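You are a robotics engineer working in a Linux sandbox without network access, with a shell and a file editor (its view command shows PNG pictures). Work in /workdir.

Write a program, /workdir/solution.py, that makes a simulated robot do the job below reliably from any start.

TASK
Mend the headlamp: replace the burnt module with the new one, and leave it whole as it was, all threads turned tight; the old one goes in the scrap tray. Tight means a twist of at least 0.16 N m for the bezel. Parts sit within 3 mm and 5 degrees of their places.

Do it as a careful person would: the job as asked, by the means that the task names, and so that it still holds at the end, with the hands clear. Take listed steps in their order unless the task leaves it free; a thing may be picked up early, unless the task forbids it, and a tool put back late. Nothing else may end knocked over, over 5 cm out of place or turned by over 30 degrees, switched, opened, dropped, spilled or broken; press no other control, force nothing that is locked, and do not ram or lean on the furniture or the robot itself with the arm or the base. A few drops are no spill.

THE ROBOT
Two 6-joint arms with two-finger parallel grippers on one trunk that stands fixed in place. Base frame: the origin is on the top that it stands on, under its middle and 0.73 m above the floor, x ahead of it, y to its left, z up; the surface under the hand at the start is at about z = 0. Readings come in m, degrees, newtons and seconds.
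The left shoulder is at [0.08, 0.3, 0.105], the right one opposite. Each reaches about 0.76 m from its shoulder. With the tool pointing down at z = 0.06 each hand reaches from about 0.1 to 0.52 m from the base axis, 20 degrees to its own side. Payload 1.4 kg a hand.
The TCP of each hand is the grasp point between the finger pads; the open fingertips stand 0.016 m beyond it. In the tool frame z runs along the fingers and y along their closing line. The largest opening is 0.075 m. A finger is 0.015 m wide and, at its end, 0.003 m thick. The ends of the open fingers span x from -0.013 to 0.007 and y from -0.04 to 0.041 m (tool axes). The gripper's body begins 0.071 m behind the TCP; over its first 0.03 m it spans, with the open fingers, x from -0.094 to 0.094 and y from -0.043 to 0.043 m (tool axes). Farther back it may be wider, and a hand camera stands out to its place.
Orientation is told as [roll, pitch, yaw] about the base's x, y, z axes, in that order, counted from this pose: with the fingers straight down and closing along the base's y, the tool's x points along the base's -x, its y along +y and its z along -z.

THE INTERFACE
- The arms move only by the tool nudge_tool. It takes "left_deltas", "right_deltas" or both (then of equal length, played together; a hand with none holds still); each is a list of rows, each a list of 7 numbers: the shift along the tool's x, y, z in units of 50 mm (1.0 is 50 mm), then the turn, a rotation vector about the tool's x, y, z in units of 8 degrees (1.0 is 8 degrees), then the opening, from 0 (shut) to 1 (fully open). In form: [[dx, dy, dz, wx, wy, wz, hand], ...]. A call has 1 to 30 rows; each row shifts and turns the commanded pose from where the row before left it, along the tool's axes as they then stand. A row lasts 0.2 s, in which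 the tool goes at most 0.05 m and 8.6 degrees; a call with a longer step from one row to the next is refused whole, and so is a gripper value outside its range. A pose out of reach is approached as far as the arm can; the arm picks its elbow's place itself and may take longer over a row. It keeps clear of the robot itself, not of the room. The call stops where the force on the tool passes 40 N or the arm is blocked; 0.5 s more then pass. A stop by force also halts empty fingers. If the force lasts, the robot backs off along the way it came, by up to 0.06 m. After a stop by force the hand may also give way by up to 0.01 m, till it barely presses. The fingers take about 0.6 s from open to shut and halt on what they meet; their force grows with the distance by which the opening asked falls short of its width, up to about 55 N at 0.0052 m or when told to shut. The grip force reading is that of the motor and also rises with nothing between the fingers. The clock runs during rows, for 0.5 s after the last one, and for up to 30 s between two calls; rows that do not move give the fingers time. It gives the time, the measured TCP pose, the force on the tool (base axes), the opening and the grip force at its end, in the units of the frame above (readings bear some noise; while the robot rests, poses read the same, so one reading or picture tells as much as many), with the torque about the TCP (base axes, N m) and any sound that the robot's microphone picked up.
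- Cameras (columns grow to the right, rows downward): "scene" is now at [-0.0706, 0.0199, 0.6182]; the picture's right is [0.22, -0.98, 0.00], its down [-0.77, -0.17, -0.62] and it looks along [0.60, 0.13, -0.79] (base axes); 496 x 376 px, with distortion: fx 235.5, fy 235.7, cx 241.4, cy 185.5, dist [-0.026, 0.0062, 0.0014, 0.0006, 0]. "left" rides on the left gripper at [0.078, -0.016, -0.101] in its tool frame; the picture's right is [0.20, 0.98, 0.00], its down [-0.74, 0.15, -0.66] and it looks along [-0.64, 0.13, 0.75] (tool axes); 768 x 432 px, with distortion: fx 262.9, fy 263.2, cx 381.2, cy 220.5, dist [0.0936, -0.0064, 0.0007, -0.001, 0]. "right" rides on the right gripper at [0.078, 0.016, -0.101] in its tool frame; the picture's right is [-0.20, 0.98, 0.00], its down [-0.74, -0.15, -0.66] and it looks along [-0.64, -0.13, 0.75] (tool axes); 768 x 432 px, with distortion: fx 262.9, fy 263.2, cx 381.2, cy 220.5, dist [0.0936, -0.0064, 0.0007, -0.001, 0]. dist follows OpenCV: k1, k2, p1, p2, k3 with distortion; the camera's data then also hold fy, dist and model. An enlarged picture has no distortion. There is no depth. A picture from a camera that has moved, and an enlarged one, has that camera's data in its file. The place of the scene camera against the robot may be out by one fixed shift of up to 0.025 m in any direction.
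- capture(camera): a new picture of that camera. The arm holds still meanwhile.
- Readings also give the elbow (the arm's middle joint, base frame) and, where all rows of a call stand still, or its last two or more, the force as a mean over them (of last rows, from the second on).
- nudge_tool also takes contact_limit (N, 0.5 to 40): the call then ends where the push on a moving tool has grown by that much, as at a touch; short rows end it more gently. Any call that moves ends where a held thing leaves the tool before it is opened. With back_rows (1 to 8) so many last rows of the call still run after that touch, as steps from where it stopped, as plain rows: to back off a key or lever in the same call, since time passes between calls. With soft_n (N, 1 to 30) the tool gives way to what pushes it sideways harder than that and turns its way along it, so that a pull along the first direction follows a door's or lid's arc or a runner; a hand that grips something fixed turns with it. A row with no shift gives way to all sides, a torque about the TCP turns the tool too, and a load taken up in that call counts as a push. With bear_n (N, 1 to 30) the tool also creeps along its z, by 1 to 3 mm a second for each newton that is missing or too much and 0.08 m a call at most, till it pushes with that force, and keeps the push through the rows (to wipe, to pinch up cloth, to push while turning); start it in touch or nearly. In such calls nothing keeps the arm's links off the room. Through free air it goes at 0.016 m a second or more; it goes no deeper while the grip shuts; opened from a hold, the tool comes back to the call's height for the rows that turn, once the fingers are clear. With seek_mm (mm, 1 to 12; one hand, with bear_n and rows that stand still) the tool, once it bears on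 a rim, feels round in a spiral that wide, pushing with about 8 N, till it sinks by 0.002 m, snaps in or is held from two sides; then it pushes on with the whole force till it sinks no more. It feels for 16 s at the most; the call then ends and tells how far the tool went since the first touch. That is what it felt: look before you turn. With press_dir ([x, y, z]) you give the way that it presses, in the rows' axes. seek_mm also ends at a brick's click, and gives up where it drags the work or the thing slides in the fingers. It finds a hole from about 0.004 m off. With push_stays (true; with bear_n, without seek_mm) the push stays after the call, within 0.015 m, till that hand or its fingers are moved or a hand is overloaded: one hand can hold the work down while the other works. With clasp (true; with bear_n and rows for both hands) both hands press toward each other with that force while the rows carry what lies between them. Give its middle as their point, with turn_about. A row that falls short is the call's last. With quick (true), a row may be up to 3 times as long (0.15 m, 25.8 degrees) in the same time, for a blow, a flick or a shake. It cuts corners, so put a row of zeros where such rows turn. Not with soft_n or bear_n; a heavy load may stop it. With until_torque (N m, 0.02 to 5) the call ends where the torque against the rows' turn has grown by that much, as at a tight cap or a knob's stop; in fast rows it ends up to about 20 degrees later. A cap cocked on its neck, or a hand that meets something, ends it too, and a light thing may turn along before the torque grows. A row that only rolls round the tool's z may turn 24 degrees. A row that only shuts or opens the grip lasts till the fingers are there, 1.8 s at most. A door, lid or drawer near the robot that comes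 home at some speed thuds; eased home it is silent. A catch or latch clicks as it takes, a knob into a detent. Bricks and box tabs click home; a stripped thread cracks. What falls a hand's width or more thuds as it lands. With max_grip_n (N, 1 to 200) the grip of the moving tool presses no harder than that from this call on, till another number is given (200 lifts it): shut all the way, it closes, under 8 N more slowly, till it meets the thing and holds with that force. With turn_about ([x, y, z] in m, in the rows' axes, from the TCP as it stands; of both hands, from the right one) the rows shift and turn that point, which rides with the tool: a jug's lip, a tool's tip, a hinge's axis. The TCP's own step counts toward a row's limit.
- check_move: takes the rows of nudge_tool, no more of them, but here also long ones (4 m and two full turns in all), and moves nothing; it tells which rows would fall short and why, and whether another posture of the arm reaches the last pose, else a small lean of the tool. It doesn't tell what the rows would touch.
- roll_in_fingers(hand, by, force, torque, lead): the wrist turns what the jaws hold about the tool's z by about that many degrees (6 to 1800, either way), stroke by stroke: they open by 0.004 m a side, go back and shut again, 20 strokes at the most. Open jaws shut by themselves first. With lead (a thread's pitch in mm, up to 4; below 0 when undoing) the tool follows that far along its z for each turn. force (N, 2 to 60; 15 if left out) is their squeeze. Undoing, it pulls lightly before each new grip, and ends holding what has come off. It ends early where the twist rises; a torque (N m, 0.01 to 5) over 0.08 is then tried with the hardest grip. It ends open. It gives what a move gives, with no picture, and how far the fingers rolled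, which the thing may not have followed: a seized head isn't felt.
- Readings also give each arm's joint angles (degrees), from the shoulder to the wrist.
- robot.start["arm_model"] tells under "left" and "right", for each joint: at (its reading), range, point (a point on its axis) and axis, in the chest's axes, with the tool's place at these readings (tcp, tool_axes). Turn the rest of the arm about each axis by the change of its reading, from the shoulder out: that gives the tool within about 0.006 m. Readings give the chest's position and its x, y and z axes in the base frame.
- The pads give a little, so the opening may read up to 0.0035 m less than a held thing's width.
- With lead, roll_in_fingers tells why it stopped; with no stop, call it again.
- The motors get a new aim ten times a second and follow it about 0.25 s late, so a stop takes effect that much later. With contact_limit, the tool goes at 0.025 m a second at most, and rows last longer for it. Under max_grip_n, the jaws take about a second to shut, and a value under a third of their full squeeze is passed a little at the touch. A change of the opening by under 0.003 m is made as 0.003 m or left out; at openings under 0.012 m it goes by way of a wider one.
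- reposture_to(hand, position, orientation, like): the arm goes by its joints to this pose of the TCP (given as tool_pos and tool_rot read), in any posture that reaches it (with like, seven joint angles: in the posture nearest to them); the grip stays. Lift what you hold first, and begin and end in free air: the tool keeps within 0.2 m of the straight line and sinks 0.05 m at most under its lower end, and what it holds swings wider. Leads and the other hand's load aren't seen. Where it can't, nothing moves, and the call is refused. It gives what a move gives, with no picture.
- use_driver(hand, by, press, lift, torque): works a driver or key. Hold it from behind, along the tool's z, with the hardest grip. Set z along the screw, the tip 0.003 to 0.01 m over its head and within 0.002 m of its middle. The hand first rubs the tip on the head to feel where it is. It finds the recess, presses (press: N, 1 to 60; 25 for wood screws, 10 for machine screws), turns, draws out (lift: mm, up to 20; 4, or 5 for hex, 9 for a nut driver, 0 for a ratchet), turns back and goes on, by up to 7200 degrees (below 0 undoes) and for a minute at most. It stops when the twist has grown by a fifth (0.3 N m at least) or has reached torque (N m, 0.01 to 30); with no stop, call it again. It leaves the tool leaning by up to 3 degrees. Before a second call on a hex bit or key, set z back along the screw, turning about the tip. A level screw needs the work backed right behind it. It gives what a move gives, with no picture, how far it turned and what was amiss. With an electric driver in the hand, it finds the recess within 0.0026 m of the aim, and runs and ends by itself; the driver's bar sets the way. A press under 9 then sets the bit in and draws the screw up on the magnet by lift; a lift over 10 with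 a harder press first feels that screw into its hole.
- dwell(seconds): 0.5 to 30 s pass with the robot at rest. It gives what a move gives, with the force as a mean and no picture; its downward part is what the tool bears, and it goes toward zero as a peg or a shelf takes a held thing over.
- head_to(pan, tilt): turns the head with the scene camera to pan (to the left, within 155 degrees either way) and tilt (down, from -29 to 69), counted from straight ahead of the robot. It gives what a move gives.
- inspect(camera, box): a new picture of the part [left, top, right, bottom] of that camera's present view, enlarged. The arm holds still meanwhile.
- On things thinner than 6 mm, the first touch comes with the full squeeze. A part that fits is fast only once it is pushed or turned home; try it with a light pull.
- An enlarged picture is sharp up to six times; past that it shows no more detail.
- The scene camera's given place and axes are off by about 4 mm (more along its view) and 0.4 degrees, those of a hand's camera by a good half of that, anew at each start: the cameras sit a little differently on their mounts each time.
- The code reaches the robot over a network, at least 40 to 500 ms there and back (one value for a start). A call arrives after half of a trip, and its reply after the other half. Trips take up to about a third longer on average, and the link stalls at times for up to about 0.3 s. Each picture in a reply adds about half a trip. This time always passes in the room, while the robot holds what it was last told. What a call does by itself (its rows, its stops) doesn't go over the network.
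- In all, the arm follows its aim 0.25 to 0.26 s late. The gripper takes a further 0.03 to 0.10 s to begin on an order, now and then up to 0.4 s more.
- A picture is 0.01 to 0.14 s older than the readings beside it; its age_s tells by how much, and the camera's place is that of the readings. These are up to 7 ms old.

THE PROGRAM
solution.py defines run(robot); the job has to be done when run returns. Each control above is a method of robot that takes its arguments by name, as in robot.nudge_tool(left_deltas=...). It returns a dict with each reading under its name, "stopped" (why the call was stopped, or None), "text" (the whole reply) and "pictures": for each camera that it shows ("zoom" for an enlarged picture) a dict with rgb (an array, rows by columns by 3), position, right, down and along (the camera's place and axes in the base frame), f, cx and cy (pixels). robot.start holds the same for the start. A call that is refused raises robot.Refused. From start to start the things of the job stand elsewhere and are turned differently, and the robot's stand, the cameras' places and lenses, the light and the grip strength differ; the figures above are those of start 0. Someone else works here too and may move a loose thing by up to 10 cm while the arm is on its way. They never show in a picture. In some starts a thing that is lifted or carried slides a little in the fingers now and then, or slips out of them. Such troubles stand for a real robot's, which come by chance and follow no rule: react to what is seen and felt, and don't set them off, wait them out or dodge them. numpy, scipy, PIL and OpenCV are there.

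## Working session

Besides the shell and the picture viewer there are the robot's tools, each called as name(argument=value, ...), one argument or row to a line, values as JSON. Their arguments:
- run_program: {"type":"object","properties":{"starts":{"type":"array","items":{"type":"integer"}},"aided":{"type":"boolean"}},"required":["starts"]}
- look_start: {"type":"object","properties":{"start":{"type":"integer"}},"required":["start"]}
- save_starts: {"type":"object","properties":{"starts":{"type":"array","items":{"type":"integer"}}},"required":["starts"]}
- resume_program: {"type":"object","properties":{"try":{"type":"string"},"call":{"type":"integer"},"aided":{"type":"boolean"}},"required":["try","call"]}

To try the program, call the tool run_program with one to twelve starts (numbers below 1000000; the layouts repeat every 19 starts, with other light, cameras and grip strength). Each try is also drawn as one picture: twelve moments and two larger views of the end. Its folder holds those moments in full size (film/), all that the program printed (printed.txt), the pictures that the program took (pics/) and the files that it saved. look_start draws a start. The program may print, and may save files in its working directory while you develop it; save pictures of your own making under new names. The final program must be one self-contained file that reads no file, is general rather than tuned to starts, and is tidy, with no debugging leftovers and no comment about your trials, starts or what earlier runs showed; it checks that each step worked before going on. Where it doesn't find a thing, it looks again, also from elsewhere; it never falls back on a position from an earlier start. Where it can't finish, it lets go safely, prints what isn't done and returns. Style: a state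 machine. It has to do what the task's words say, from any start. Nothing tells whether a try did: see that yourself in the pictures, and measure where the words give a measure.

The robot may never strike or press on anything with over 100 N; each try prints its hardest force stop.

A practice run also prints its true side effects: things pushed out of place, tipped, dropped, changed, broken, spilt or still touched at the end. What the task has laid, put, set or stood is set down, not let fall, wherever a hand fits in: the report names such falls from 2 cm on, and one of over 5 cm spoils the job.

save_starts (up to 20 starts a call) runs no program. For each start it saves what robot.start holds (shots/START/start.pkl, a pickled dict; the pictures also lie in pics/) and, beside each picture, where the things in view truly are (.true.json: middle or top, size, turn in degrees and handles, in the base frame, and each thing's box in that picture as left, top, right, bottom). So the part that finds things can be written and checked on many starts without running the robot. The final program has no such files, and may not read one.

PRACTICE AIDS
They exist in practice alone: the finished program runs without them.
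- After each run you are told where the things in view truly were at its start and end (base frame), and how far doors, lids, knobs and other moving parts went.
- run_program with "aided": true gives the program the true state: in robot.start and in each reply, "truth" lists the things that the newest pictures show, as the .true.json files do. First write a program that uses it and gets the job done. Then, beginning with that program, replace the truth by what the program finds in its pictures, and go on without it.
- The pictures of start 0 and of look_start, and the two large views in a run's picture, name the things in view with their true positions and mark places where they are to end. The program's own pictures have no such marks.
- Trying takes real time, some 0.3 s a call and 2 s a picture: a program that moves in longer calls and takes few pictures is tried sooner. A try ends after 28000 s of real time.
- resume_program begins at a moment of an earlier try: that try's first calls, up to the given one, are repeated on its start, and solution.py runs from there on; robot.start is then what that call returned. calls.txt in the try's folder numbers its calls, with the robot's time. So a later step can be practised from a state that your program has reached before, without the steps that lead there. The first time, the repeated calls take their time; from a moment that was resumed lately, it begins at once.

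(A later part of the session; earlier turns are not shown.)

View /workdir/pics/m.png

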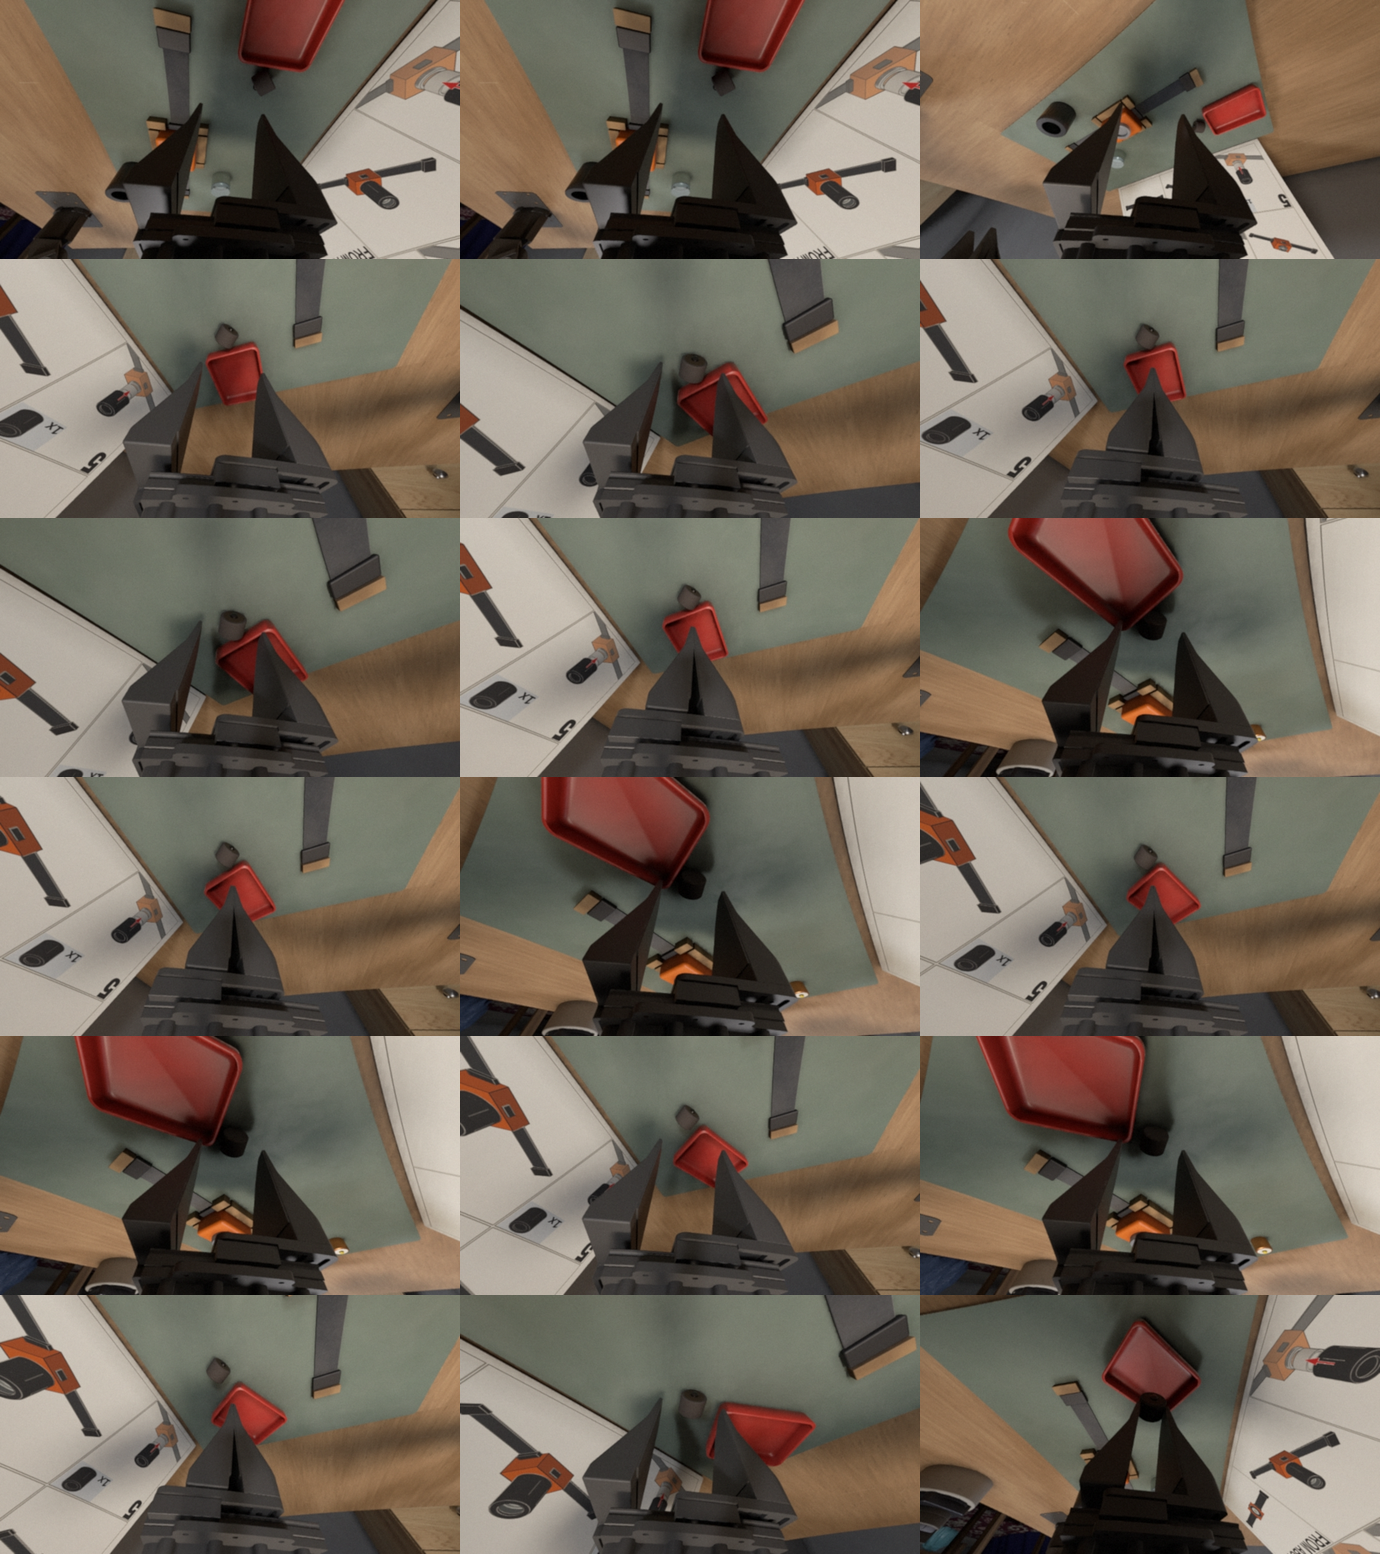

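```bash
cd /workdir
cat src/00_head.py | sed -n 1,45p; cat src/40_parts.py
```

```text
"""Mends a headlamp: the burnt module comes out and goes in the scrap tray, the new one goes in.

The bezel is unscrewed and stood aside, then the reflector with its lens; the modules are changed; all goes back
in the reverse order and the bezel is screwed up to its stop. A state machine (Job) takes these steps, checks each
by sight or by the grip, and after a mishap frees the hands and goes on from what it then sees.

All places are in a world frame at the middle of the green board, on the bench's top. The board's rim shows each
camera where it truly is, and the round parts are measured by drawing their outlines onto the edges in a picture.
Lengths are in metres unless said otherwise.
"""
import itertools
from collections import Counter, namedtuple
from contextlib import suppress
from enum import Enum, auto
from functools import cached_property

import cv2
import numpy as np
from scipy.optimize import lsq_linear
from scipy.spatial.transform import Rotation

EDGE_FLOOR = 0.035
BOARD_HALF = np.array([0.1605, 0.2405])
BOARD_TOP = 0.012
BODY_TOP = 0.043
NECK_TOP = 0.05
NECK_BORE = 0.0136
STRAP_TOP = 0.03
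TRAY_FLOOR = 0.016
TRAY_RIM = 0.032
TRAY_SIDES = np.array([0.07, 0.09])
TONE_DOUBT = np.array([0.3, 0.12, 0.15])
ANY, BRIGHTER, DARKER, REDDER = np.array([[0, 0, 0], [1, 0, 0], [-1, 0, 0], [0, 1, 0]])
OPEN_WIDTH = 0.075
PADS = np.array([0.002, 0.0, 0.012])

# Outlines of the right hand's fingers as its camera sees them, in tool axes with the jaws shut:
# inner root, inner knee, both corners of the tip, outer knee, shoulder. The left hand is the mirror image.
FINGERS = 1e-3 * np.array([
    [[-28.59, 1.65, -22.35], [-0.98, 3.23, 7.0], [5.53, 1.23, 11.63],
     [8.13, -0.83, 12.81], [7.78, -5.96, -14.21], [5.63, -22.85, -47.76]],
    [[-42.54, 0.95, -37.97], [-5.23, -1.75, 0.31], [6.96, -1.06, 10.66],
     [7.78, 1.64, 12.92], [8.34, 6.42, -15.46], [8.45, 23.71, -57.22]]])


# ---------------------------------------------------------------- the round parts

# How freely a thing may sit: its likely tilt and rise, and the lowest and highest it is sought at.
Play = namedtuple("Play", "tilt rise low high")
FLAT = Play(0.01, 0.001, 0, 0)
STANDING = Play(0.01, 0.002, -0.003, 0.003)
PERCHED = Play(0.08, 0.005, -0.003, 0.01)
HELD = Play(0.08, 0.005, -0.016, 0.006)
LOOSE = Play(0.3, 0.02, 0, 0.04)


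class Shape:
    """A round part whose foot is its origin; sizes are given in millimetres.

    A ring is (radius, height, arc, outside): arc says whether all of it shows, its near side, or as much as does
    of a cylinder's end; outside is as in View.edges.
    A wall is (radius, lower height, upper height, outside) and gives the two sides of the outline.
    """

    def __init__(self, name, radius, height, rings, walls=()):
        self.name, self.radius, self.height = name, radius / 1000, height / 1000
        self.rings, self.walls, self.sinks = rings, walls, self.radius < NECK_BORE

    def outline(self, pose, eye, count):
        """Outline seen from the eye, in the part's axes: points, (tangent, outward) pairs and polarity.

        What is sunk in the lamp's neck is left out.
        """
        x, y, z = (eye - pose[:3, 3]) @ pose[:3, :3]
        limb = np.arccos(min(0.95, self.radius / max(np.hypot(x, y), 1e-6)))
        rows = []
        for radius, height, arc, outside in self.rings:
            half = np.pi if arc == "all" or arc == "end" and 1000 * z / height > 1 else limb
            steps = int(count * 2 * half * np.sqrt(radius / 15))
            rows += [(radius, height, half * ((2 * i + 1) / steps - 1), 0, *outside) for i in range(steps)]
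        for radius, low, high, outside in self.walls:
            steps = max(2, int(count * (high - low) / 20))
            rows += [(radius, height, angle, 1, *outside)
                     for height in np.linspace(low, high, steps) for angle in (-limb, limb)]
        if self.sinks and pose[2, 3] > BODY_TOP - 0.008:
            rows = [row for row in rows if pose[2, 3] + row[1] / 1000 > NECK_TOP]
        radius, height, angle, upright, *outside = np.transpose(rows)
        angle += np.arctan2(y, x)
        outward = np.stack([np.cos(angle), np.sin(angle), 0 * angle], 1)
        tangent = np.where(upright[:, None], UP, np.cross(UP, outward))
        points = (radius[:, None] * outward + height[:, None] * UP) / 1000
        return points, np.stack([tangent, outward], 1), np.transpose(outside)

    def hull(self, pose):
        angles = np.linspace(0, 2 * np.pi, 24)
        return apply(pose, [(self.radius * np.cos(a), self.radius * np.sin(a), z)
                            for a in angles for z in (0, self.height)])

    def support(self, view, pose, shifts):
        """How well the outline lies on the view's edges with the pose shifted in each of these ways."""
        points, ways, outside = self.outline(pose, view.pose[:3, 3], 5)
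        points = apply(pose, points)
        normals = view.normals(points, ways @ pose[:3, :3].T)[1]
        return view.support(view.project(points + shifts[:, None]), normals, outside)

    def spot(self, view, pose, reach, play):
        """Tries the part all round the pose; returns up to three distinct poses with their support."""
        shifts = grid((reach, 0.001), (reach, 0.001), ((play.high - play.low) / 2, 0.001))
        shifts[:, 2] += (play.high + play.low) / 2
        support, middles = self.support(view, pose, shifts), view.project(self.hull(pose).mean(0) + shifts)
        floor, best = max(0.4, 0.8 * support.max()), []
        while len(best) < 3 and support.max() > floor:
            best.append((frame(origin=shifts[support.argmax()]) @ pose, support.max()))
            support[np.linalg.norm(middles - middles[support.argmax()], axis=1) < 3] = 0
        return best

    def tie(self, view, pose, reach):
        """Ties the outline to the edges near it; returns the misses for any pose, and how many points can show."""
        points, ways, outside = self.outline(pose, view.pose[:3, 3], 14)
        pixels, normals = view.normals(apply(pose, points), ways @ pose[:3, :3].T)
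        found, clear = view.edges(pixels, normals, reach, outside)
        return (lambda moved: np.sum((view.project(apply(moved, points)) - found) * normals, 1)[clear],
                max(view.shows(pixels).sum(), 0.3 * len(pixels)))

    def fit(self, views, pose, expected, play):
        """Draws the outline from the pose onto the edges; returns the new pose and the share that lies on them."""
        information = spread(play.tilt, play.tilt, 1e-3, 0.05, 0.05, play.rise)
        start = np.linalg.inv(expected) @ pose
        values, scale = np.r_[turn_vector(start[:3, :3]), start[:3, 3]], views[0].pixels_per_metre(pose[:3, 3]) / 1000
        for reach in np.maximum(2, scale * np.array([1.4, 1.1, 0.8, 0.5, 0.3])):
            ties, shown = zip(*(self.tie(view, expected @ nudge_frame(values), reach) for view in views))
            values, _, miss = robust_fit(lambda x: np.hstack([tie(expected @ nudge_frame(x)) for tie in ties]),
                                         values, np.zeros(6), information, reach / 2.5)
        return expected @ nudge_frame(values), np.sum(np.abs(miss) < reach / 2) / sum(shown)

    def refine(self, wide, close, spots, expected, play):
        """The best fit in the close view, from spots in the wide one; of like fits, that nearest the expected."""
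        def merit(fit):
            return fit[1] - 10 * np.linalg.norm(fit[0][:3, 3] - expected[:3, 3])

        best = max((self.fit([close], self.fit([wide], pose, expected, play)[0], expected, play)
                    for pose, _ in spots), key=merit, default=(None, 0))
        if spots and best[1] < 0.8:
            step = 0.0018 * unit(at_height(close.pose[:3, 3] - best[0][:3, 3], 0))
            best = max(best, *(self.fit([close], frame(origin=k * step) @ best[0], expected, play) for k in (-1, 1)),
                       key=merit)
        return best


class Part(Shape):
    """A shape that gets handled.

    A face is (radius, height, tones against the board's). The pads take the part at the height pads
    above its foot with the force squeeze. In the whole lamp its foot is seat above that of its base.
    """

    def __init__(self, *sizes, faces, pads, squeeze, base, seat, **outline):
        super().__init__(*sizes, **outline)
        self.pads, self.squeeze, self.base, self.seat = pads / 1000, squeeze, base, seat / 1000
        angles = np.linspace(0, 2 * np.pi, 6, endpoint=False)
        self.face_points = np.array([(r * np.cos(a), r * np.sin(a), z) for r, z, _ in faces for a in angles]) / 1000
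        self.face_tones = np.repeat([tones for _, _, tones in faces], len(angles), 0)

    def unlikeness(self, view, feet, axes=np.eye(3)):
        """How far the colours are from those of the part with its foot at each of these places, from 0 to 1."""
        pixels = view.project(feet[:, None] + self.face_points @ axes.T)
        miss = np.sum(((view.sample(view.tones, pixels) - view.board_tones - self.face_tones) / TONE_DOUBT) ** 2, -1)
        return np.where(view.shows(pixels), miss / (miss + 3), 1).mean(1)

    def likely_feet(self, view, feet):
        """Those of the feet at which the colours best suit the part."""
        unlikeness, best = self.unlikeness(view, feet), []
        while len(best) < 4 and unlikeness.min() < 0.6:
            best.append(feet[unlikeness.argmin()])
            unlikeness[np.linalg.norm(feet - best[-1], axis=1) < self.radius] = 1
        return best


class Toppled(Part):
    """A part that does not stand level on its foot, seen as a plain cylinder of the given tones round its middle."""

    def __init__(self, part, tones):
        radius, half = 1000 * part.radius, 500 * part.height
        super().__init__("toppled " + part.name, radius, 2 * half,
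                         rings=[(radius, -half, "end", ANY), (radius, half, "end", ANY)],
                         walls=[(radius, 1 - half, half - 1, ANY)],
                         faces=[(radius / 2, radius, tones)], pads=0, squeeze=0, base=None, seat=0)
        self.part, self.sinks = part, False

    def middle(self, tilt):
        """Height of the middle when the part touches down with its axis so many degrees from the vertical."""
        return self.radius * np.sin(np.radians(tilt)) + self.height / 2 * abs(np.cos(np.radians(tilt)))

    def locate(self, views, foot):
        """The pose on or over the foot that best suits all the views, and the share of its outline on edges."""
        shifts = grid((0.016, 0.002), (0.016, 0.002), (LOOSE.high / 2, 0.002)) + LOOSE.high / 2 * UP
        trials = []
        for tilt, headings in ((0, 1), (18, 6), (36, 10), (54, 14), (72, 18), (90, 19)):
            for heading in np.linspace(0, 2 * np.pi, headings, endpoint=False):
                pose = frame(turn(heading * UP) @ turn([0, np.radians(tilt), 0]), foot + self.middle(tilt) * UP)
                merit = np.mean([self.support(view, pose, shifts) for view in views], 0) - 2 * shifts[:, 2]
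                trials.append((merit.max(), frame(origin=shifts[merit.argmax()]) @ pose))
        trials.sort(key=lambda trial: -trial[0])
        return max((self.fit(views, pose, pose, LOOSE) for _, pose in trials[:8]), key=lambda fit: fit[1])

    def heads_up(self, views, pose):
        """Whether the upper end of the part has the rings of its top."""
        pose = pose @ frame(origin=-self.height / 2 * UP)
        return self.part.fit(views, pose, pose, STANDING)[1] > 0.58

    def top_way(self, views, pose):
        """Which way the top of the part on its side points: the end that shows best is the top or like the wall."""
        view, axes = max(itertools.product(views, (pose[:3, :3], pose[:3, :3] @ FINGERS_DOWN)),
                         key=lambda pair: (pair[0].pose - pose)[:3, 3] @ pair[1][:, 2])
        end = pose[None, :3, 3] + self.height / 2 * axes[:, 2]
        as_top = self.part.unlikeness(view, end - self.height * axes[:, 2], axes)
        as_wall = self.unlikeness(view, end - self.radius * axes[:, 2], axes)
        return axes[:, 2] * np.sign(as_wall - as_top)


NECK = Shape("neck", 19, 7, [(19.0, 0, "near", REDDER), (17.7, 6.9, "near", ANY), (13.6, 6.95, "all", BRIGHTER)])
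NECK_SIDE = Shape("neck's side", 19, 7, NECK.rings[:2])
REFLECTOR_FOOT = Shape("reflector's foot", 17.7, 23, [(17.65, 0, "near", ANY)])
OLD_MODULE = Part("burnt module", 12.2, 18,
                  rings=[(12.1, 16.35, "all", ANY), (9.65, 17.4, "all", ANY), (12.1, 0, "near", ANY)],
                  walls=[(12.1, 2, 15, ANY)],
                  faces=[(6, 17.4, (-0.85, 0.27, 0.05)), (11, 17, (-0.75, 0.17, -0.04))],
                  pads=14.5, squeeze=15, base=NECK, seat=0)
NEW_MODULE = Part("new module", 12.2, 18,
                  rings=[(12.1, 16.35, "all", ANY), (9.7, 17.4, "all", REDDER), (12.1, 0, "near", ANY)],
                  walls=[(12.15, 2, 15, ANY)],
                  faces=[(1, 19, (0.35, 0.19, 0.5)), (6.5, 17.4, (0.55, 0.11, -0.04))],
                  pads=14.5, squeeze=15, base=NECK, seat=0)
OPTICS = Part("reflector and lens", 17.7, 32.3,
              rings=[(17.65, 32.3, "all", DARKER), (17.75, 23.4, "near", ANY), (17.65, 0, "near", ANY)],
              walls=[(17.7, 2, 22, ANY)],
              faces=[(5, 32, (0.35, 0.01, -0.09)), (14, 32, (0.3, 0.02, -0.09))],
              pads=9, squeeze=15, base=NECK, seat=12)
REFLECTOR = Part("reflector", 17.7, 23.2,
                 rings=[(17.7, 23.2, "all", ANY), (15.15, 23.2, "all", ANY)],
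                 faces=[(16.5, 23.2, (-0.35, 0.13, -0.04)), (11, 23.2, (-0.45, 0.09, -0.09))],
                 pads=9, squeeze=15, base=NECK, seat=12)
LENS = Part("lens", 17.7, 15.6,
            rings=[(17.65, 15.6, "all", DARKER), (17.7, 6.6, "near", DARKER)],
            faces=[(5, 15.6, (0.35, 0.01, -0.09)), (14, 15.6, (0.3, 0.02, -0.09))],
            pads=12, squeeze=15, base=REFLECTOR, seat=17)
BEZEL = Part("bezel", 23.6, 48.8,
             rings=[(23.6, 0, "near", ANY), (14.65, 48.8, "all", ANY), (22.25, 48.6, "all", ANY)],
             walls=[(23.65, 3, 40, ANY)],
             faces=[(8, 48.8, (-1.5, 0.1, -0.04)), (18.5, 48.8, (-0.9, 0.08, -0.12))],
             pads=18, squeeze=22, base=NECK, seat=5)
TOPPLED = {part: Toppled(part, tones) for part, tones in (
    (OLD_MODULE, (-1.0, 0.15, -0.05)), (NEW_MODULE, (-0.2, 0.6, 0.33)), (OPTICS, (-0.3, 0.14, -0.04)),
    (REFLECTOR, (-0.3, 0.14, -0.04)), (LENS, (0.3, 0.02, -0.09)), (BEZEL, (-1.1, 0.08, -0.1)))}


def find_patch(view, redness, yellowness, z):
    """Middle and sides of the largest patch on or near the board whose colour lies in the given ranges, or None."""
    _, red, yellow = np.moveaxis(view.tones - view.board_tones, -1, 0)
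    mask = (redness[0] < red) & (red < redness[1]) & (yellowness[0] < yellow) & (yellow < yellowness[1])
    mask = cv2.morphologyEx(mask.astype(np.uint8), cv2.MORPH_OPEN, np.ones((3, 3)))
    if len(rows) < 40:
        return None
    points = view.on_plane(view.rays(np.c_[columns, rows].astype(float)), z)[:, :2]
    points = points[np.all(np.abs(points) < BOARD_HALF + [0.04, 0.12], 1)]
    if len(points) < 40:
        return None
    points = points[np.linalg.norm(points - np.median(points, 0), axis=1) < 0.08]
    if len(points) < 40:
        return None
    middle, sides, _ = cv2.minAreaRect(points.astype(np.float32))
    return np.array(middle), np.sort(sides)


def find_lamp(view):
    """Foot of the lamp's neck, roughly, or None."""
    patch = find_patch(view, (0.62, 1.1), (0.2, 1.0), BODY_TOP - 0.005)
    return at_height(patch[0], BODY_TOP) if patch and 0.03 < patch[1][0] and patch[1][1] < 0.1 else None


def find_tray(view):
    """Middle of the scrap tray's floor, or None unless all of it is seen."""
    patch = find_patch(view, (0.9, 3.0), (-0.3, 0.2), TRAY_FLOOR + 0.007)
    return at_height(patch[0], TRAY_FLOOR) if patch and np.abs(patch[1] - TRAY_SIDES - 0.008).max() < 0.02 else None


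def rise_of_lamp(lamp, before, after):
    """How far the lamp's orange body has risen from one view to the other."""
    rises = np.arange(-0.005, 0.016, 0.001)
    points = lamp + grid((0.04, 0.001), (0.04, 0.001), (0, 1)) - 0.003 * UP
    then, now = before.project(points), after.project(points + rises[:, None, None] * UP)

    def orange(view, pixels):
        return np.clip(view.sample(view.tones, pixels)[..., 1] - before.board_tones[1], 0.35, 0.6)

    changes = np.abs(orange(after, now) - orange(before, then)) * before.shows(then) * after.shows(now).all(0)
    return rises[changes.sum(1).argmin()]
```

```bash
cd /workdir && cat src/50_arm.py; sed -n 318,330p src/60_job.py; cat dev.py stub.py; cat inj3.py
```

```text
# ---------------------------------------------------------------- the arms

class Trouble(Exception):
    """A step did not turn out as it should."""


def hold_for(pads, lean):
    """Tool pose in the axes of an upright part that the pads take so high over its foot."""
    return frame(turn([0, -np.radians(lean), 0]) @ FINGERS_DOWN, pads * UP) @ frame(origin=-PADS)


class Arm:
    """One arm with its gripper and camera.

    It is steered by the foot of an upright part that it holds or is about to take: hold is the tool's pose
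    in that part's axes, and spin (degrees) turns the hand clockwise from the line out of the shoulder.
    """

    FRICTION = np.radians([0.2, 0.7, 0.55, 0.4, 0.25, 0.35])
    SHAKE = np.outer([2.2, -1.9, 1.6, -1.4, 1.25, -1.1, 1.0, -0.9, 0.8, -0.7, 0], FRICTION * [1, 1, -1, 1, 1, 1])

    def __init__(self, robot, side, base):
        self.robot, self.side = robot, side
        self.chain = Chain(robot.start, side)
        self.calibration = Calibration(self.chain, base)
        self.trunk, self.shoulder = base[:3, 3], apply(base, self.chain.points[0])
        self.outward = base[:3, 1] * (1 if side == "left" else -1)
        self.ahead = base[:3, 0]
        self.read(robot.start)
        self.command = self.goal = self.angles
        self.opening, self.part = 1.0, None
        self.hold, self.spin = frame(FINGERS_DOWN), 0
        view = View(robot.start["pictures"][side])
        self.told_mount = np.linalg.inv(self.chain.forward(self.angles)) @ view.told
        self.mount = find_mount(view, side, self.told_mount)

    def read(self, reply):
        reading = {key[len(self.side) + 1:]: value for key, value in reply.items() if key.startswith(self.side + "_")}
        axes = Rotation.from_euler("xyz", reading["tool_rot"], degrees=True).as_matrix() @ FINGERS_DOWN
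        rough = np.radians(reading["joint angles"])[self.chain.joints]
        self.angles = self.chain.inverse(frame(axes, reading["tool_pos"]), rough)
        self.width, self.twist = reading["gripper_width"], reading["ft_torque"][2]

    @property
    def tool(self):
        return self.calibration.tool(self.angles)

    @property
    def held(self):
        """Pose of the part that the hand holds or aims at."""
        return self.tool @ np.linalg.inv(self.hold)

    @property
    def tips(self):
        """Height of the fingertips over that part's foot."""
        return apply(self.hold, PADS + 0.004 * UP)[2]

    def bearing(self, point):
        return np.arctan2(point[1] - self.shoulder[1], point[0] - self.shoulder[0])

    def stand(self, point, spin):
        return frame(turn((self.bearing(point) - np.radians(spin)) * UP), point)

    def margin(self, point, spin, hold):
        """Degrees left to the nearest joint limit in that pose; below zero, by how much the tool must lean."""
        goal = self.stand(point, spin) @ hold
        seed = np.r_[self.bearing(point), self.chain.home[1:5], -np.radians(spin)]
        seed[[0, 5]] *= self.chain.axes[[0, 5], 2]
        angles, (low, high) = self.calibration.angles(goal, seed), self.calibration.bounds()
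        room = np.minimum(angles - low, high - angles) * [1, 1, 0.4, 1, 1, 1]
        lean = turn_vector(goal[:3, :3].T @ self.calibration.tool(angles)[:3, :3])
        return np.degrees(room.min() - np.linalg.norm(lean))

    def send(self, rows, **options):
        reply = self.robot.nudge_tool(**{self.side + "_deltas": rows}, **options)
        self.read(reply)
        if reply["stopped"] or "out of reach" in reply["text"]:
            self.command = self.goal = self.angles
            raise Trouble(f"the {self.side} arm stopped ({reply['stopped'] or 'out of reach'})")

    def play(self, commands):
        """Commands the joint angles one after the other, a row each."""
        low, high = self.calibration.bounds()
        rows, angles = [], self.command
        for target in np.clip(commands, low - 0.007, high + 0.007):
            whole = np.linalg.inv(self.chain.forward(angles)) @ self.chain.forward(target)
            pieces = 1 + int(max(np.linalg.norm(whole[:3, 3]) / 0.047,
                                 np.degrees(np.linalg.norm(turn_vector(whole[:3, :3]))) / 8.3))
            poses = [self.chain.forward(between) for between in np.linspace(angles, target, pieces + 1)]
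            for before, after in zip(poses, poses[1:]):
                step = np.linalg.inv(before) @ after
                rows.append(np.r_[step[:3, 3] / 0.05, np.degrees(turn_vector(step[:3, :3])) / 8, self.opening].tolist())
            angles = target
        for first in range(0, len(rows), 30):
            self.send(rows[first:first + 30])
        self.command = angles
        if self.part and not self.holds(self.part):
            raise Trouble(f"the {self.part.name} left the fingers")

    def follow(self, poses):
        """Moves the tool through the poses, leading each joint by its friction."""
        path = [self.goal]
        for pose in poses:
            path.append(self.calibration.angles(pose, path[-1]))
        self.play(path[1:] + self.FRICTION * np.clip(np.diff(path, axis=0) / np.radians(0.08), -1, 1))
        self.goal = path[-1]

    def move(self, point, spin=None, step=0.025, swing=6.5):
        """Takes the part's foot straight to the point, by at most step metres and swing degrees a row."""
        self.spin = self.spin if spin is None else spin
        start = self.calibration.tool(self.goal) @ np.linalg.inv(self.hold)
        origin = start[:3, 3]
        first_spin = (np.degrees(self.bearing(origin) - np.arctan2(start[1, 0], start[0, 0])) + 180) % 360 - 180
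        tilt = turn_vector(self.stand(origin, first_spin)[:3, :3].T @ start[:3, :3])
        rows = 1 + int(max(np.linalg.norm(point - origin) / step, abs(self.spin - first_spin) / swing,
                           np.degrees(np.linalg.norm(tilt)) / swing))
        self.follow([self.stand(origin + (point - origin) * t, first_spin + (self.spin - first_spin) * t)
                     @ frame(turn(tilt * (1 - t))) @ self.hold for t in np.arange(1, rows + 1) / rows])

    def shake(self, point):
        """Comes to rest on the point with a fading shake, which frees the joints from their friction."""
        goal = self.calibration.angles(self.stand(point, self.spin) @ self.hold, self.goal)
        self.play(goal + self.SHAKE)
        self.goal = goal

    def settle(self, point):
        """Comes to rest on a point; a small miss shows how far the command has crept, a large one is a touch."""
        self.shake(point)
        miss = np.linalg.norm((self.chain.forward(self.angles) - self.chain.forward(self.command))[:3, 3])
        self.command = self.command + 0.001 / max(miss, 0.0025) * (self.angles - self.command)

    def rise(self, z, step=0.012):
        if self.held[2, 3] < z - 0.002:
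            self.move(at_height(self.held[:3, 3], z), step=step)

    def holds(self, part):
        return abs(self.width - 2 * part.radius + 0.0013) < 0.002

    def open(self, width=OPEN_WIDTH):
        self.opening, self.part = min(1.0, width / OPEN_WIDTH), None
        self.send([[0, 0, 0, 0, 0, 0, self.opening]])

    def shut(self, squeeze):
        self.opening = 0.0
        self.send([[0, 0, 0, 0, 0, 0, 0.0]], max_grip_n=squeeze)
        return self.width

    def close(self, part, squeeze=None):
        width = self.width
        self.shut(squeeze or part.squeeze)
        if not self.holds(part):
            self.open(width)
            raise Trouble(f"the fingers did not close on the {part.name}")
        self.part = part

    def placed(self, picture):
        """The view of a picture from this hand's camera, with the fingers marked."""
        view, tool = View(picture), self.tool
        view.pose = tool @ self.mount
        for corners in finger_corners(self.side, self.width):
            view.hide(apply(tool, [*corners[2:], [0.008, corners[2, 1], -0.05]]), 0.0005)
        return view

    def look(self):
        """A wide view, from which the arm also learns where it truly is."""
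        picture = self.robot.capture(camera=self.side)["pictures"][self.side]
        bare = View(picture)
        if self.mount is None:
            self.mount = find_mount(bare, self.side, self.told_mount)
            if self.mount is None:
                raise Trouble(f"the {self.side} fingers cannot be made out")
        self.sure = self.calibration.learn(bare, self.angles, self.mount)
        return self.placed(picture)

    def close_up(self, wide, points):
        box = wide.box_round(points)
        return self.placed(self.robot.inspect(camera=self.side, box=box)["pictures"]["zoom"])

    def measure(self, wide, *sought):
        """Poses of shapes, each given with its expected pose, how far aside it may be and its play; None if unseen.

        Earlier shapes may cover later ones. Those that stand at a known height must be seen at it,
        and then refine the calibration.
        """
        tool, close, poses = self.tool, None, []
        for shape, expected, reach, play in sought:
            spots = shape.spot(wide, expected, reach, play)
            if spots and close is None:
                hulls = [other.hull(pose) for other, pose, *_ in sought[1:]]
                close = self.close_up(wide, np.vstack([shape.hull(spots[0][0]), *hulls]))
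            pose, share = shape.refine(wide, close, spots, expected, play)
            level = play is STANDING and expected[2, 3] in (0, BOARD_TOP, BODY_TOP)
            seen = share > 0.58 and not (level and abs(pose[2, 3] - expected[2, 3]) > 0.0035)
            poses.append(np.linalg.inv(tool) @ pose if seen else None)
            if seen and level and share > 0.75:
                doubt = 0.025 * np.sum(wide.local(pose[:3, 3]) ** 2)
                self.calibration.learn_height(self.angles, poses[-1][:3, 3], expected[2, 3], doubt)
            for view in filter(None, (wide, close)):
                view.hide(shape.hull(pose if seen else expected), 0.0005)
        return [None if pose is None else self.tool @ pose for pose in poses]



        def merit(spin):
            reach = min(6, arm.margin(foot, spin, hold), arm.margin(high, spin - back, hold))
            crowding = 0 if on_lamp else self.crowding(part, arm.stand(foot, spin), hold)
            return reach - abs(spin) / 100 - 200 * crowding - self.tried[arm, spin]

        return max((merit(spin), spin) for spin in spins)

    def plan(self, part, goal):
        """Merit, arm, hold and spin of the best way to bring the part to the goal."""
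        options = []
        for arm in self.arms:
            for lean in (0, 10, 18, 25):
"""Development wrapper: logs calls, fits and the truth."""
import sys,pickle,time,traceback,importlib,numpy as np,cv2
sys.path.insert(0,'/workdir')
import lamp
from lamp import *
np.set_printoptions(suppress=True,linewidth=220,precision=1,floatmode='fixed')
G=dict(clock=0,n=0,truth={},pic=0,Bc=None); FITS=[]; SH=[]
def out(*a):
    with open('dbg.txt','a') as f: print(f"[{G['n']} {G['clock']:.0f}s]",*a,file=f)
def W(p): return (np.asarray(p)+(G['Bc'] if G['Bc'] is not None else 0))*1000
class Rec:
    def __init__(s,r): s.r=r; s.start=r.start; s.Refused=r.Refused; s.see(r.start)
    def see(s,r):
        G['clock']=r.get('clock',G['clock'])
        for t in r.get('truth') or []:
            if 'centre' in t:
                if t['name']=='headlamp board': G['Bc']=np.array([*t['centre'][:2],0])
                if any(k in t['name'] for k in ('switch','board','leaflet')) or 'foot_top_z' not in t: continue
                v=(*t['centre'][:2],t['foot_top_z'][0],t['tilt'])
                if G['truth'].get(t['name'])!=v: out('      TRUTH',t['name'],np.array(v[:3])*1000,'tilt',t['tilt'],'yaw',t['yaw'])
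                G['truth'][t['name']]=v
    def __getattr__(s,name):
        def call(**kw):
            G['n']+=1; r=getattr(s.r,name)(**kw); s.see(r); G['last']=r
            for p in r.get('pictures',{}).values(): p['n']=G['n']
            extra=[l for l in r['text'].split('\n') if any(k in l for k in ('sound','hear','reach','stopp','Stop','click','thud','crack'))]
            if r['stopped'] or extra: out('   NOTE',r['stopped'],extra)
            return r
        return call
def wrap(cls,name,fn,before=None):
    if not hasattr(cls,name): return
    f=getattr(cls,name)
    def g(s,*a,**k):
        pre=before(s,*a,**k) if before else None
        r=f(s,*a,**k); fn(s,r,pre,*a,**k); return r
    setattr(cls,name,g)
def st(a):
    r=G['last']; h=a.held; e=(a.tool[:3,3]-a.calibration.tool(a.goal)[:3,3])*1000
    return f"{a.side[0]} foot {W(h[:3,3])} tilt {lamp.tilt_of(h):.1f} spin {a.spin:.0f} err {e} F {r.get(a.side+'_wrist_force')} tw {a.twist} w {a.width}"
for m in ('move','shake'): wrap(Arm,m,lambda s,r,pre,*a,m=m,**k:out(m,st(s)))
for m in ('open','close'): wrap(Arm,m,lambda s,r,pre,*a,m=m,**k:out(m,st(s),G['last'].get(s.side+'_gripper_force')))
wrap(Arm,'look',lambda s,r,pre:out('  look',s.sure,'jump',(s.tool[:3,3]-pre)*1000,'dq',np.degrees(s.calibration.values[:6])),lambda s:s.tool[:3,3])
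wrap(Arm,'shake',lambda s,r,pre,*a:SH.append((G['n'],s.side,s.part is not None,s.goal,s.angles,s.command)))
wrap(View,'__init__',lambda s,r,pre,p:setattr(s,'n',p.get('n',0)))
def spot(s,r,pre,v,*a,**k): G['sup']=[round(float(x[1]),2) for x in r]; r or isinstance(s,Toppled) or out('    nospot',s.name)
wrap(Shape,'spot',spot)
def fit(s,r,pre,vs,p,ex,play):
    v=vs[0]
    if isinstance(s,Toppled): return
    tilt,rise=play.tilt,play.rise
    FITS.append(dict(n=v.n,name=s.name,cam=v.pose,pose=r[0],start=p,expected=ex,rise=rise,share=r[1],tilt=tilt,hidden=np.packbits(v.hidden),zoom=not v.lens.any(),truth=dict(G['truth']),Bc=G['Bc']))
    if not v.lens.any(): out('    fit',s.name,W(r[0][:3,3]),'tilt',np.degrees(r[0][:2,2]),f"sup {G['sup']} share {r[1]:.2f}")
wrap(Shape,'fit',fit)
wrap(Job,'plan',lambda s,r,pre,part,*a:out('PLAN',part.name,r[1].side,'lean',round(float(np.degrees(np.arcsin(r[2][0,2])))),r[3],round(r[0],1)))
wrap(Job,'find',lambda s,r,pre,v,part:out('  find',part.name,v.n,('array',W(s.feet[part])) if r else None))
wrap(Job,'find_toppled',lambda s,r,pre,part:out('  find toppled',part.name,('array',W(s.feet[part]))))
wrap(Toppled,'locate',lambda s,r,pre,*a:out('  tumble locate',s.part.name,W(r[0][:3,3]),100*r[0][:3,2],'share %.2f'%r[1]))
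wrap(Job,'plan_tumble',lambda s,r,pre,part,p,w:out("PLAN",part.name,r[0].side,"tumble",np.array(r[1:]),'top',100*p[:3,2],'at',W(p[:3,3])))
SHAPES={s.name:s for s in [*vars(lamp).values(),*TOPPLED.values()] if isinstance(s,Shape)}
class Pk(pickle.Pickler):
    def persistent_id(s,o): return o.name if isinstance(o,Shape) else 'robot' if isinstance(o,Rec) else None
def snap(job,step):
    out('=====',step.name)
    for v in filter(None,(job.scene,job.first_overview)):
        for k in ('tones','slopes','board','rim','board_tones'): v.__dict__.pop(k,None)
    keep={k:job.__dict__.pop(k) for k in list(job.__dict__) if k=='mishaps' or callable(job.__dict__[k]) and k!='robot'}
    Pk(open(f"state_{G['n']}_{step.name}.pkl",'wb')).dump((job,{k:G[k] for k in ('n','truth','Bc','clock')})); job.__dict__.update(keep)
def load_state(robot,path):
    rec=Rec(robot)
    class Up(pickle.Unpickler):
        def persistent_load(s,p): return rec if p=='robot' else SHAPES[p]
    job,g=Up(open('/workdir/runs/'+path,'rb')).load(); G.update(g); G['last']=robot.start; job.toppled=set(job.__dict__.get('toppled',())); job.__dict__.setdefault('tops',{}); job.__dict__.setdefault('misled',[]); job.__dict__.setdefault('first_overview',None); [setattr(a,'trunk',a.calibration.base[:3,3]) for a in job.arms]; job.mishaps=(Trouble,robot.Refused,LookupError,ValueError,cv2.error)
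    return job
for step in Step: wrap(Job,step.name.lower(),lambda *a,**k:None,lambda s,step=step:snap(s,step))
for name in ('find_tray','find_lamp'):
    def g(v,f=getattr(lamp,name),name=name):
        r=f(v); out('  '+name,v.n,None if r is None else W(r)); return r
    setattr(lamp,name,g)
def sb(l,a,b,f=lamp.rise_of_lamp):
    r=f(l,a,b); out('  rise_of_lamp',round(r*1000)); return r
lamp.rise_of_lamp=sb
_t=Trouble.__init__
def ti(s,*a): _t(s,*a); out('!!!! TROUBLE',*a)
Trouble.__init__=ti
import builtins
def pr(*a):
    if sys.exc_info()[0] not in (None,Trouble): out(traceback.format_exc())
    builtins.print(*a)
lamp.print=pr
def run(robot,state=None,script=None):
    t=time.time()
    try:
        if state is None: lamp.run(Rec(robot))
        elif script is None: load_state(robot,state).run()
        else: script(load_state(robot,state))
    except Exception: out(traceback.format_exc()); print(traceback.format_exc()[-600:])
    finally: out('END real',round(time.time()-t)); pickle.dump(FITS,open('fits.pkl','wb')); pickle.dump(SH,open('shakes.pkl','wb'))
import sys
sys.path.insert(0,'/workdir')
import dev
from exp import SCRIPTS
def run(robot):
    t=robot.start['clock']
    dev.run(robot,*(SCRIPTS[min(SCRIPTS,key=lambda k:abs(k-t))] if t>1 else ()))
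"""dev only: lets parts go at a random moment of a carry; the state machine has to recover"""
import dev,lamp,numpy as np
from dev import *
RNG=np.random.default_rng(); ARMED={}; TODO={}
_send=Arm.send
def send(s,rows,**k):
    if ARMED.get('now') and s.part and len(rows)>2:
        ARMED['now']=False; i=int(RNG.integers(0,len(rows))); op=(s.width+.005)/OPEN_WIDTH
        for r in rows[i:]: r[6]=op
        out('#### DROP',s.part.name,'row',i,'of',len(rows))
        _send(s,rows[:i+2],**k); _send(s,[[0]*6+[op]]*2+[[0]*7]*5); s.command=s.goal=s.angles; raise Trouble('dropped')
    return _send(s,rows,**k)
Arm.send=send
_move=Arm.move
def move(s,point,*a,**k):
    if s.part in TODO and distance(point,s.held[:3,3])>.04:
        TODO[s.part]-=1
        if TODO[s.part]<0: del TODO[s.part]; ARMED['now']=True
    return _move(s,point,*a,**k)
Arm.move=move
_park=Job.park_optics
def park_optics(job):
    if REFLECTOR in TODO:
        del job.feet[OPTICS]; job.feet[REFLECTOR]=job.seat_of(REFLECTOR); job.feet[LENS]=job.seat_of(LENS)
        job.park(LENS); job.park(REFLECTOR)
    else: _park(job)
Job.park_optics=park_optics
def run(robot):
    TODO.update({BEZEL:int(RNG.integers(0,2))} if RNG.random()<.5 else {REFLECTOR:0})
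    TODO[OLD_MODULE if RNG.random()<.5 else NEW_MODULE]=0
    dev.run(robot)
```

```bash
cd /workdir && grep -n "def \|^class " src/10_geometry.py src/20_view.py | cut -c1-150; sed -n '/^def grid/,/^def /p' src/10_geometry.py; sed -n '/def shows/,/def /p;/def sample/,/def /p' src/20_view.py; cat ed.py build.py; tail -30 exp.py | cut -c1-220; cat tl.sh; ls runs/053_start412 | tr '\n' ' '; ls shots | tr '\n' ' '
```

```text
src/10_geometry.py:8:def turn(vector):
src/10_geometry.py:13:def turn_vector(matrix):
src/10_geometry.py:17:def frame(axes=np.eye(3), origin=(0, 0, 0)):
src/10_geometry.py:23:def nudge_frame(six):
src/10_geometry.py:28:def apply(pose, points):
src/10_geometry.py:32:def unit(vectors):
src/10_geometry.py:37:def square_up(axes):
src/10_geometry.py:42:def distance(points, other):
src/10_geometry.py:47:def at_height(point, z):
src/10_geometry.py:51:class Chain:
src/10_geometry.py:54:    def __init__(self, start, side):
src/10_geometry.py:65:    def walk(self, angles):
src/10_geometry.py:74:    def forward(self, angles):
src/10_geometry.py:77:    def inverse(self, goal, angles, low=-np.inf, high=np.inf):
src/10_geometry.py:92:def robust_fit(misses, start, mean, information, scale, rounds=3):
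src/10_geometry.py:107:def grid(*ranges):
src/10_geometry.py:113:def spread(*sigmas):
src/20_view.py:3:class View:
src/20_view.py:6:    def __init__(self, picture):
src/20_view.py:17:    def local(self, points, pose=None):
src/20_view.py:21:    def project(self, points, pose=None):
src/20_view.py:32:    def rays(self, pixels):
src/20_view.py:38:    def on_plane(self, rays, z, pose=None):
src/20_view.py:43:    def pixels_per_metre(self, point):
src/20_view.py:46:    def shows(self, pixels, margin=3):
src/20_view.py:52:    def hide(self, points, margin):
src/20_view.py:59:    def box_round(self, points):
src/20_view.py:67:    def sample(image, pixels):
src/20_view.py:74:    def tones(self):
src/20_view.py:80:    def slopes(self):
src/20_view.py:84:    def novelty(self, before, points, size):
src/20_view.py:94:    def board(self):
src/20_view.py:104:    def board_tones(self):
src/20_view.py:108:    def rim(self):
src/20_view.py:128:    def rim_misses(self, pose):
src/20_view.py:134:    def normals(self, points, ways, pose=None):
src/20_view.py:142:    def support(self, pixels, normals, outside):
src/20_view.py:152:    def edges(self, pixels, normals, reach, outside, image=None):
def grid(*ranges):
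    """All points of a grid, given (half width, step) for each axis."""
    axes = [np.arange(-half, half + step / 2, step) for half, step in ranges]
    return np.stack(np.meshgrid(*axes), -1).reshape(-1, len(ranges))


def spread(*sigmas):
    def shows(self, pixels, margin=3):
        """Which pixels lie in the picture and are not known to be covered."""
        x, y = np.moveaxis(np.round(pixels).astype(int), -1, 0)
        inside = (x >= margin) & (x < self.width - margin) & (y >= margin) & (y < self.height - margin)
        return inside & (self.hidden[np.clip(y, 0, self.height - 1), np.clip(x, 0, self.width - 1)] == 0)

    def hide(self, points, margin):
    def sample(image, pixels):
        flat = np.asarray(pixels, np.float32).reshape(-1, pixels.shape[-2], 2)
        parts = [cv2.remap(image, flat[i:i + 30000], None, cv2.INTER_LINEAR, borderMode=cv2.BORDER_REPLICATE)
                 for i in range(0, len(flat), 30000)]
        return np.concatenate(parts).reshape(*pixels.shape[:-1], -1)

    @cached_property
    def tones(self):
def sub(f,a,b):
    f='/workdir/'+f; s=open(f).read(); assert s.count(a)==1,(f,a,s.count(a)); open(f,'w').write(s.replace(a,b))
def between(f,a,b,new):
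    """replace from the start of a up to (not including) b"""
    f='/workdir/'+f; s=open(f).read(); assert s.count(a)==1,(f,a,s.count(a)); i=s.index(a); j=s.index(b,i+1) if b else len(s); open(f,'w').write(s[:i]+new+s[j:])
import glob
open('/workdir/lamp.py','w').write(''.join(open(f).read() for f in sorted(glob.glob('/workdir/src/*.py'))).rstrip()+'\n')
from dev import *
def until(step):
    def script(job):
        class Stop(BaseException): pass
        def stop(): raise Stop
        setattr(job,step,stop)
        try: job.run()
        except Stop: out('REACHED',step); print('reached',step)
    return script
SCRIPTS={510:('059_start425/state_366_RECOVER.pkl',until('tighten'))}
#!/bin/bash
# tl.sh RUN FROM: log of toppled handling
./sh.sh "$@" | grep -E "TRUTH|TROUBLE|tumble|find .*array|####|STANDS|GONE|NOTE|Error" | cut -c1-150 | python3 -c "
import sys,re
last={}
for l in sys.stdin:
    m=re.search(r'TRUTH (.*?) \[(.*)\] tilt (\d+)',l)
    if m:
        t=int(m[3])
        if abs(last.get(m[1],0)-t)<5: continue
        last[m[1]]=t
    print(l.rstrip().replace(\"('array', array(\",''))"
calls.txt dbg.txt film film.png fits.pkl pics printed.txt shakes.pkl solution.py state_0_SURVEY.pkl state_165_RECOVER.pkl state_166_JOIN_OPTICS.pkl state_188_RECOVER.pkl state_188_RIGHT.pkl state_231_RECOVER.pkl state_231_RIGHT.pkl state_23_UNSCREW.pkl state_256_JOIN_OPTICS.pkl state_289_SCRAP_OLD.pkl state_308_RECOVER.pkl state_309_SCRAP_OLD.pkl state_337_RECOVER.pkl state_337_SCRAP_OLD.pkl state_353_RECOVER.pkl state_354_SCRAP_OLD.pkl state_383_RECOVER.pkl state_383_SCRAP_OLD.pkl state_422_RECOVER.pkl state_422_SCRAP_OLD.pkl state_437_RECOVER.pkl state_438_SCRAP_OLD.pkl state_455_RECOVER.pkl state_456_SCRAP_OLD.pkl state_472_RECOVER.pkl state_473_SCRAP_OLD.pkl state_489_RECOVER.pkl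 state_490_SCRAP_OLD.pkl state_506_RECOVER.pkl state_507_SCRAP_OLD.pkl state_523_RECOVER.pkl state_524_SCRAP_OLD.pkl state_540_RECOVER.pkl state_541_SCRAP_OLD.pkl state_558_RECOVER.pkl state_85_PARK_BEZEL.pkl 0 1 10 100 101 102 103 104 105 106 107 108 109 11 110 111 112 113 114 115 116 117 118 119 12 13 14 15 16 17 18 2 3 4 5 6 7 8 9 
```

save_starts(
  starts=[515],
)

```text
shots/515: start.pkl, pics/000_scene.true.json, pics/000_right.true.json, pics/000_left.true.json
```

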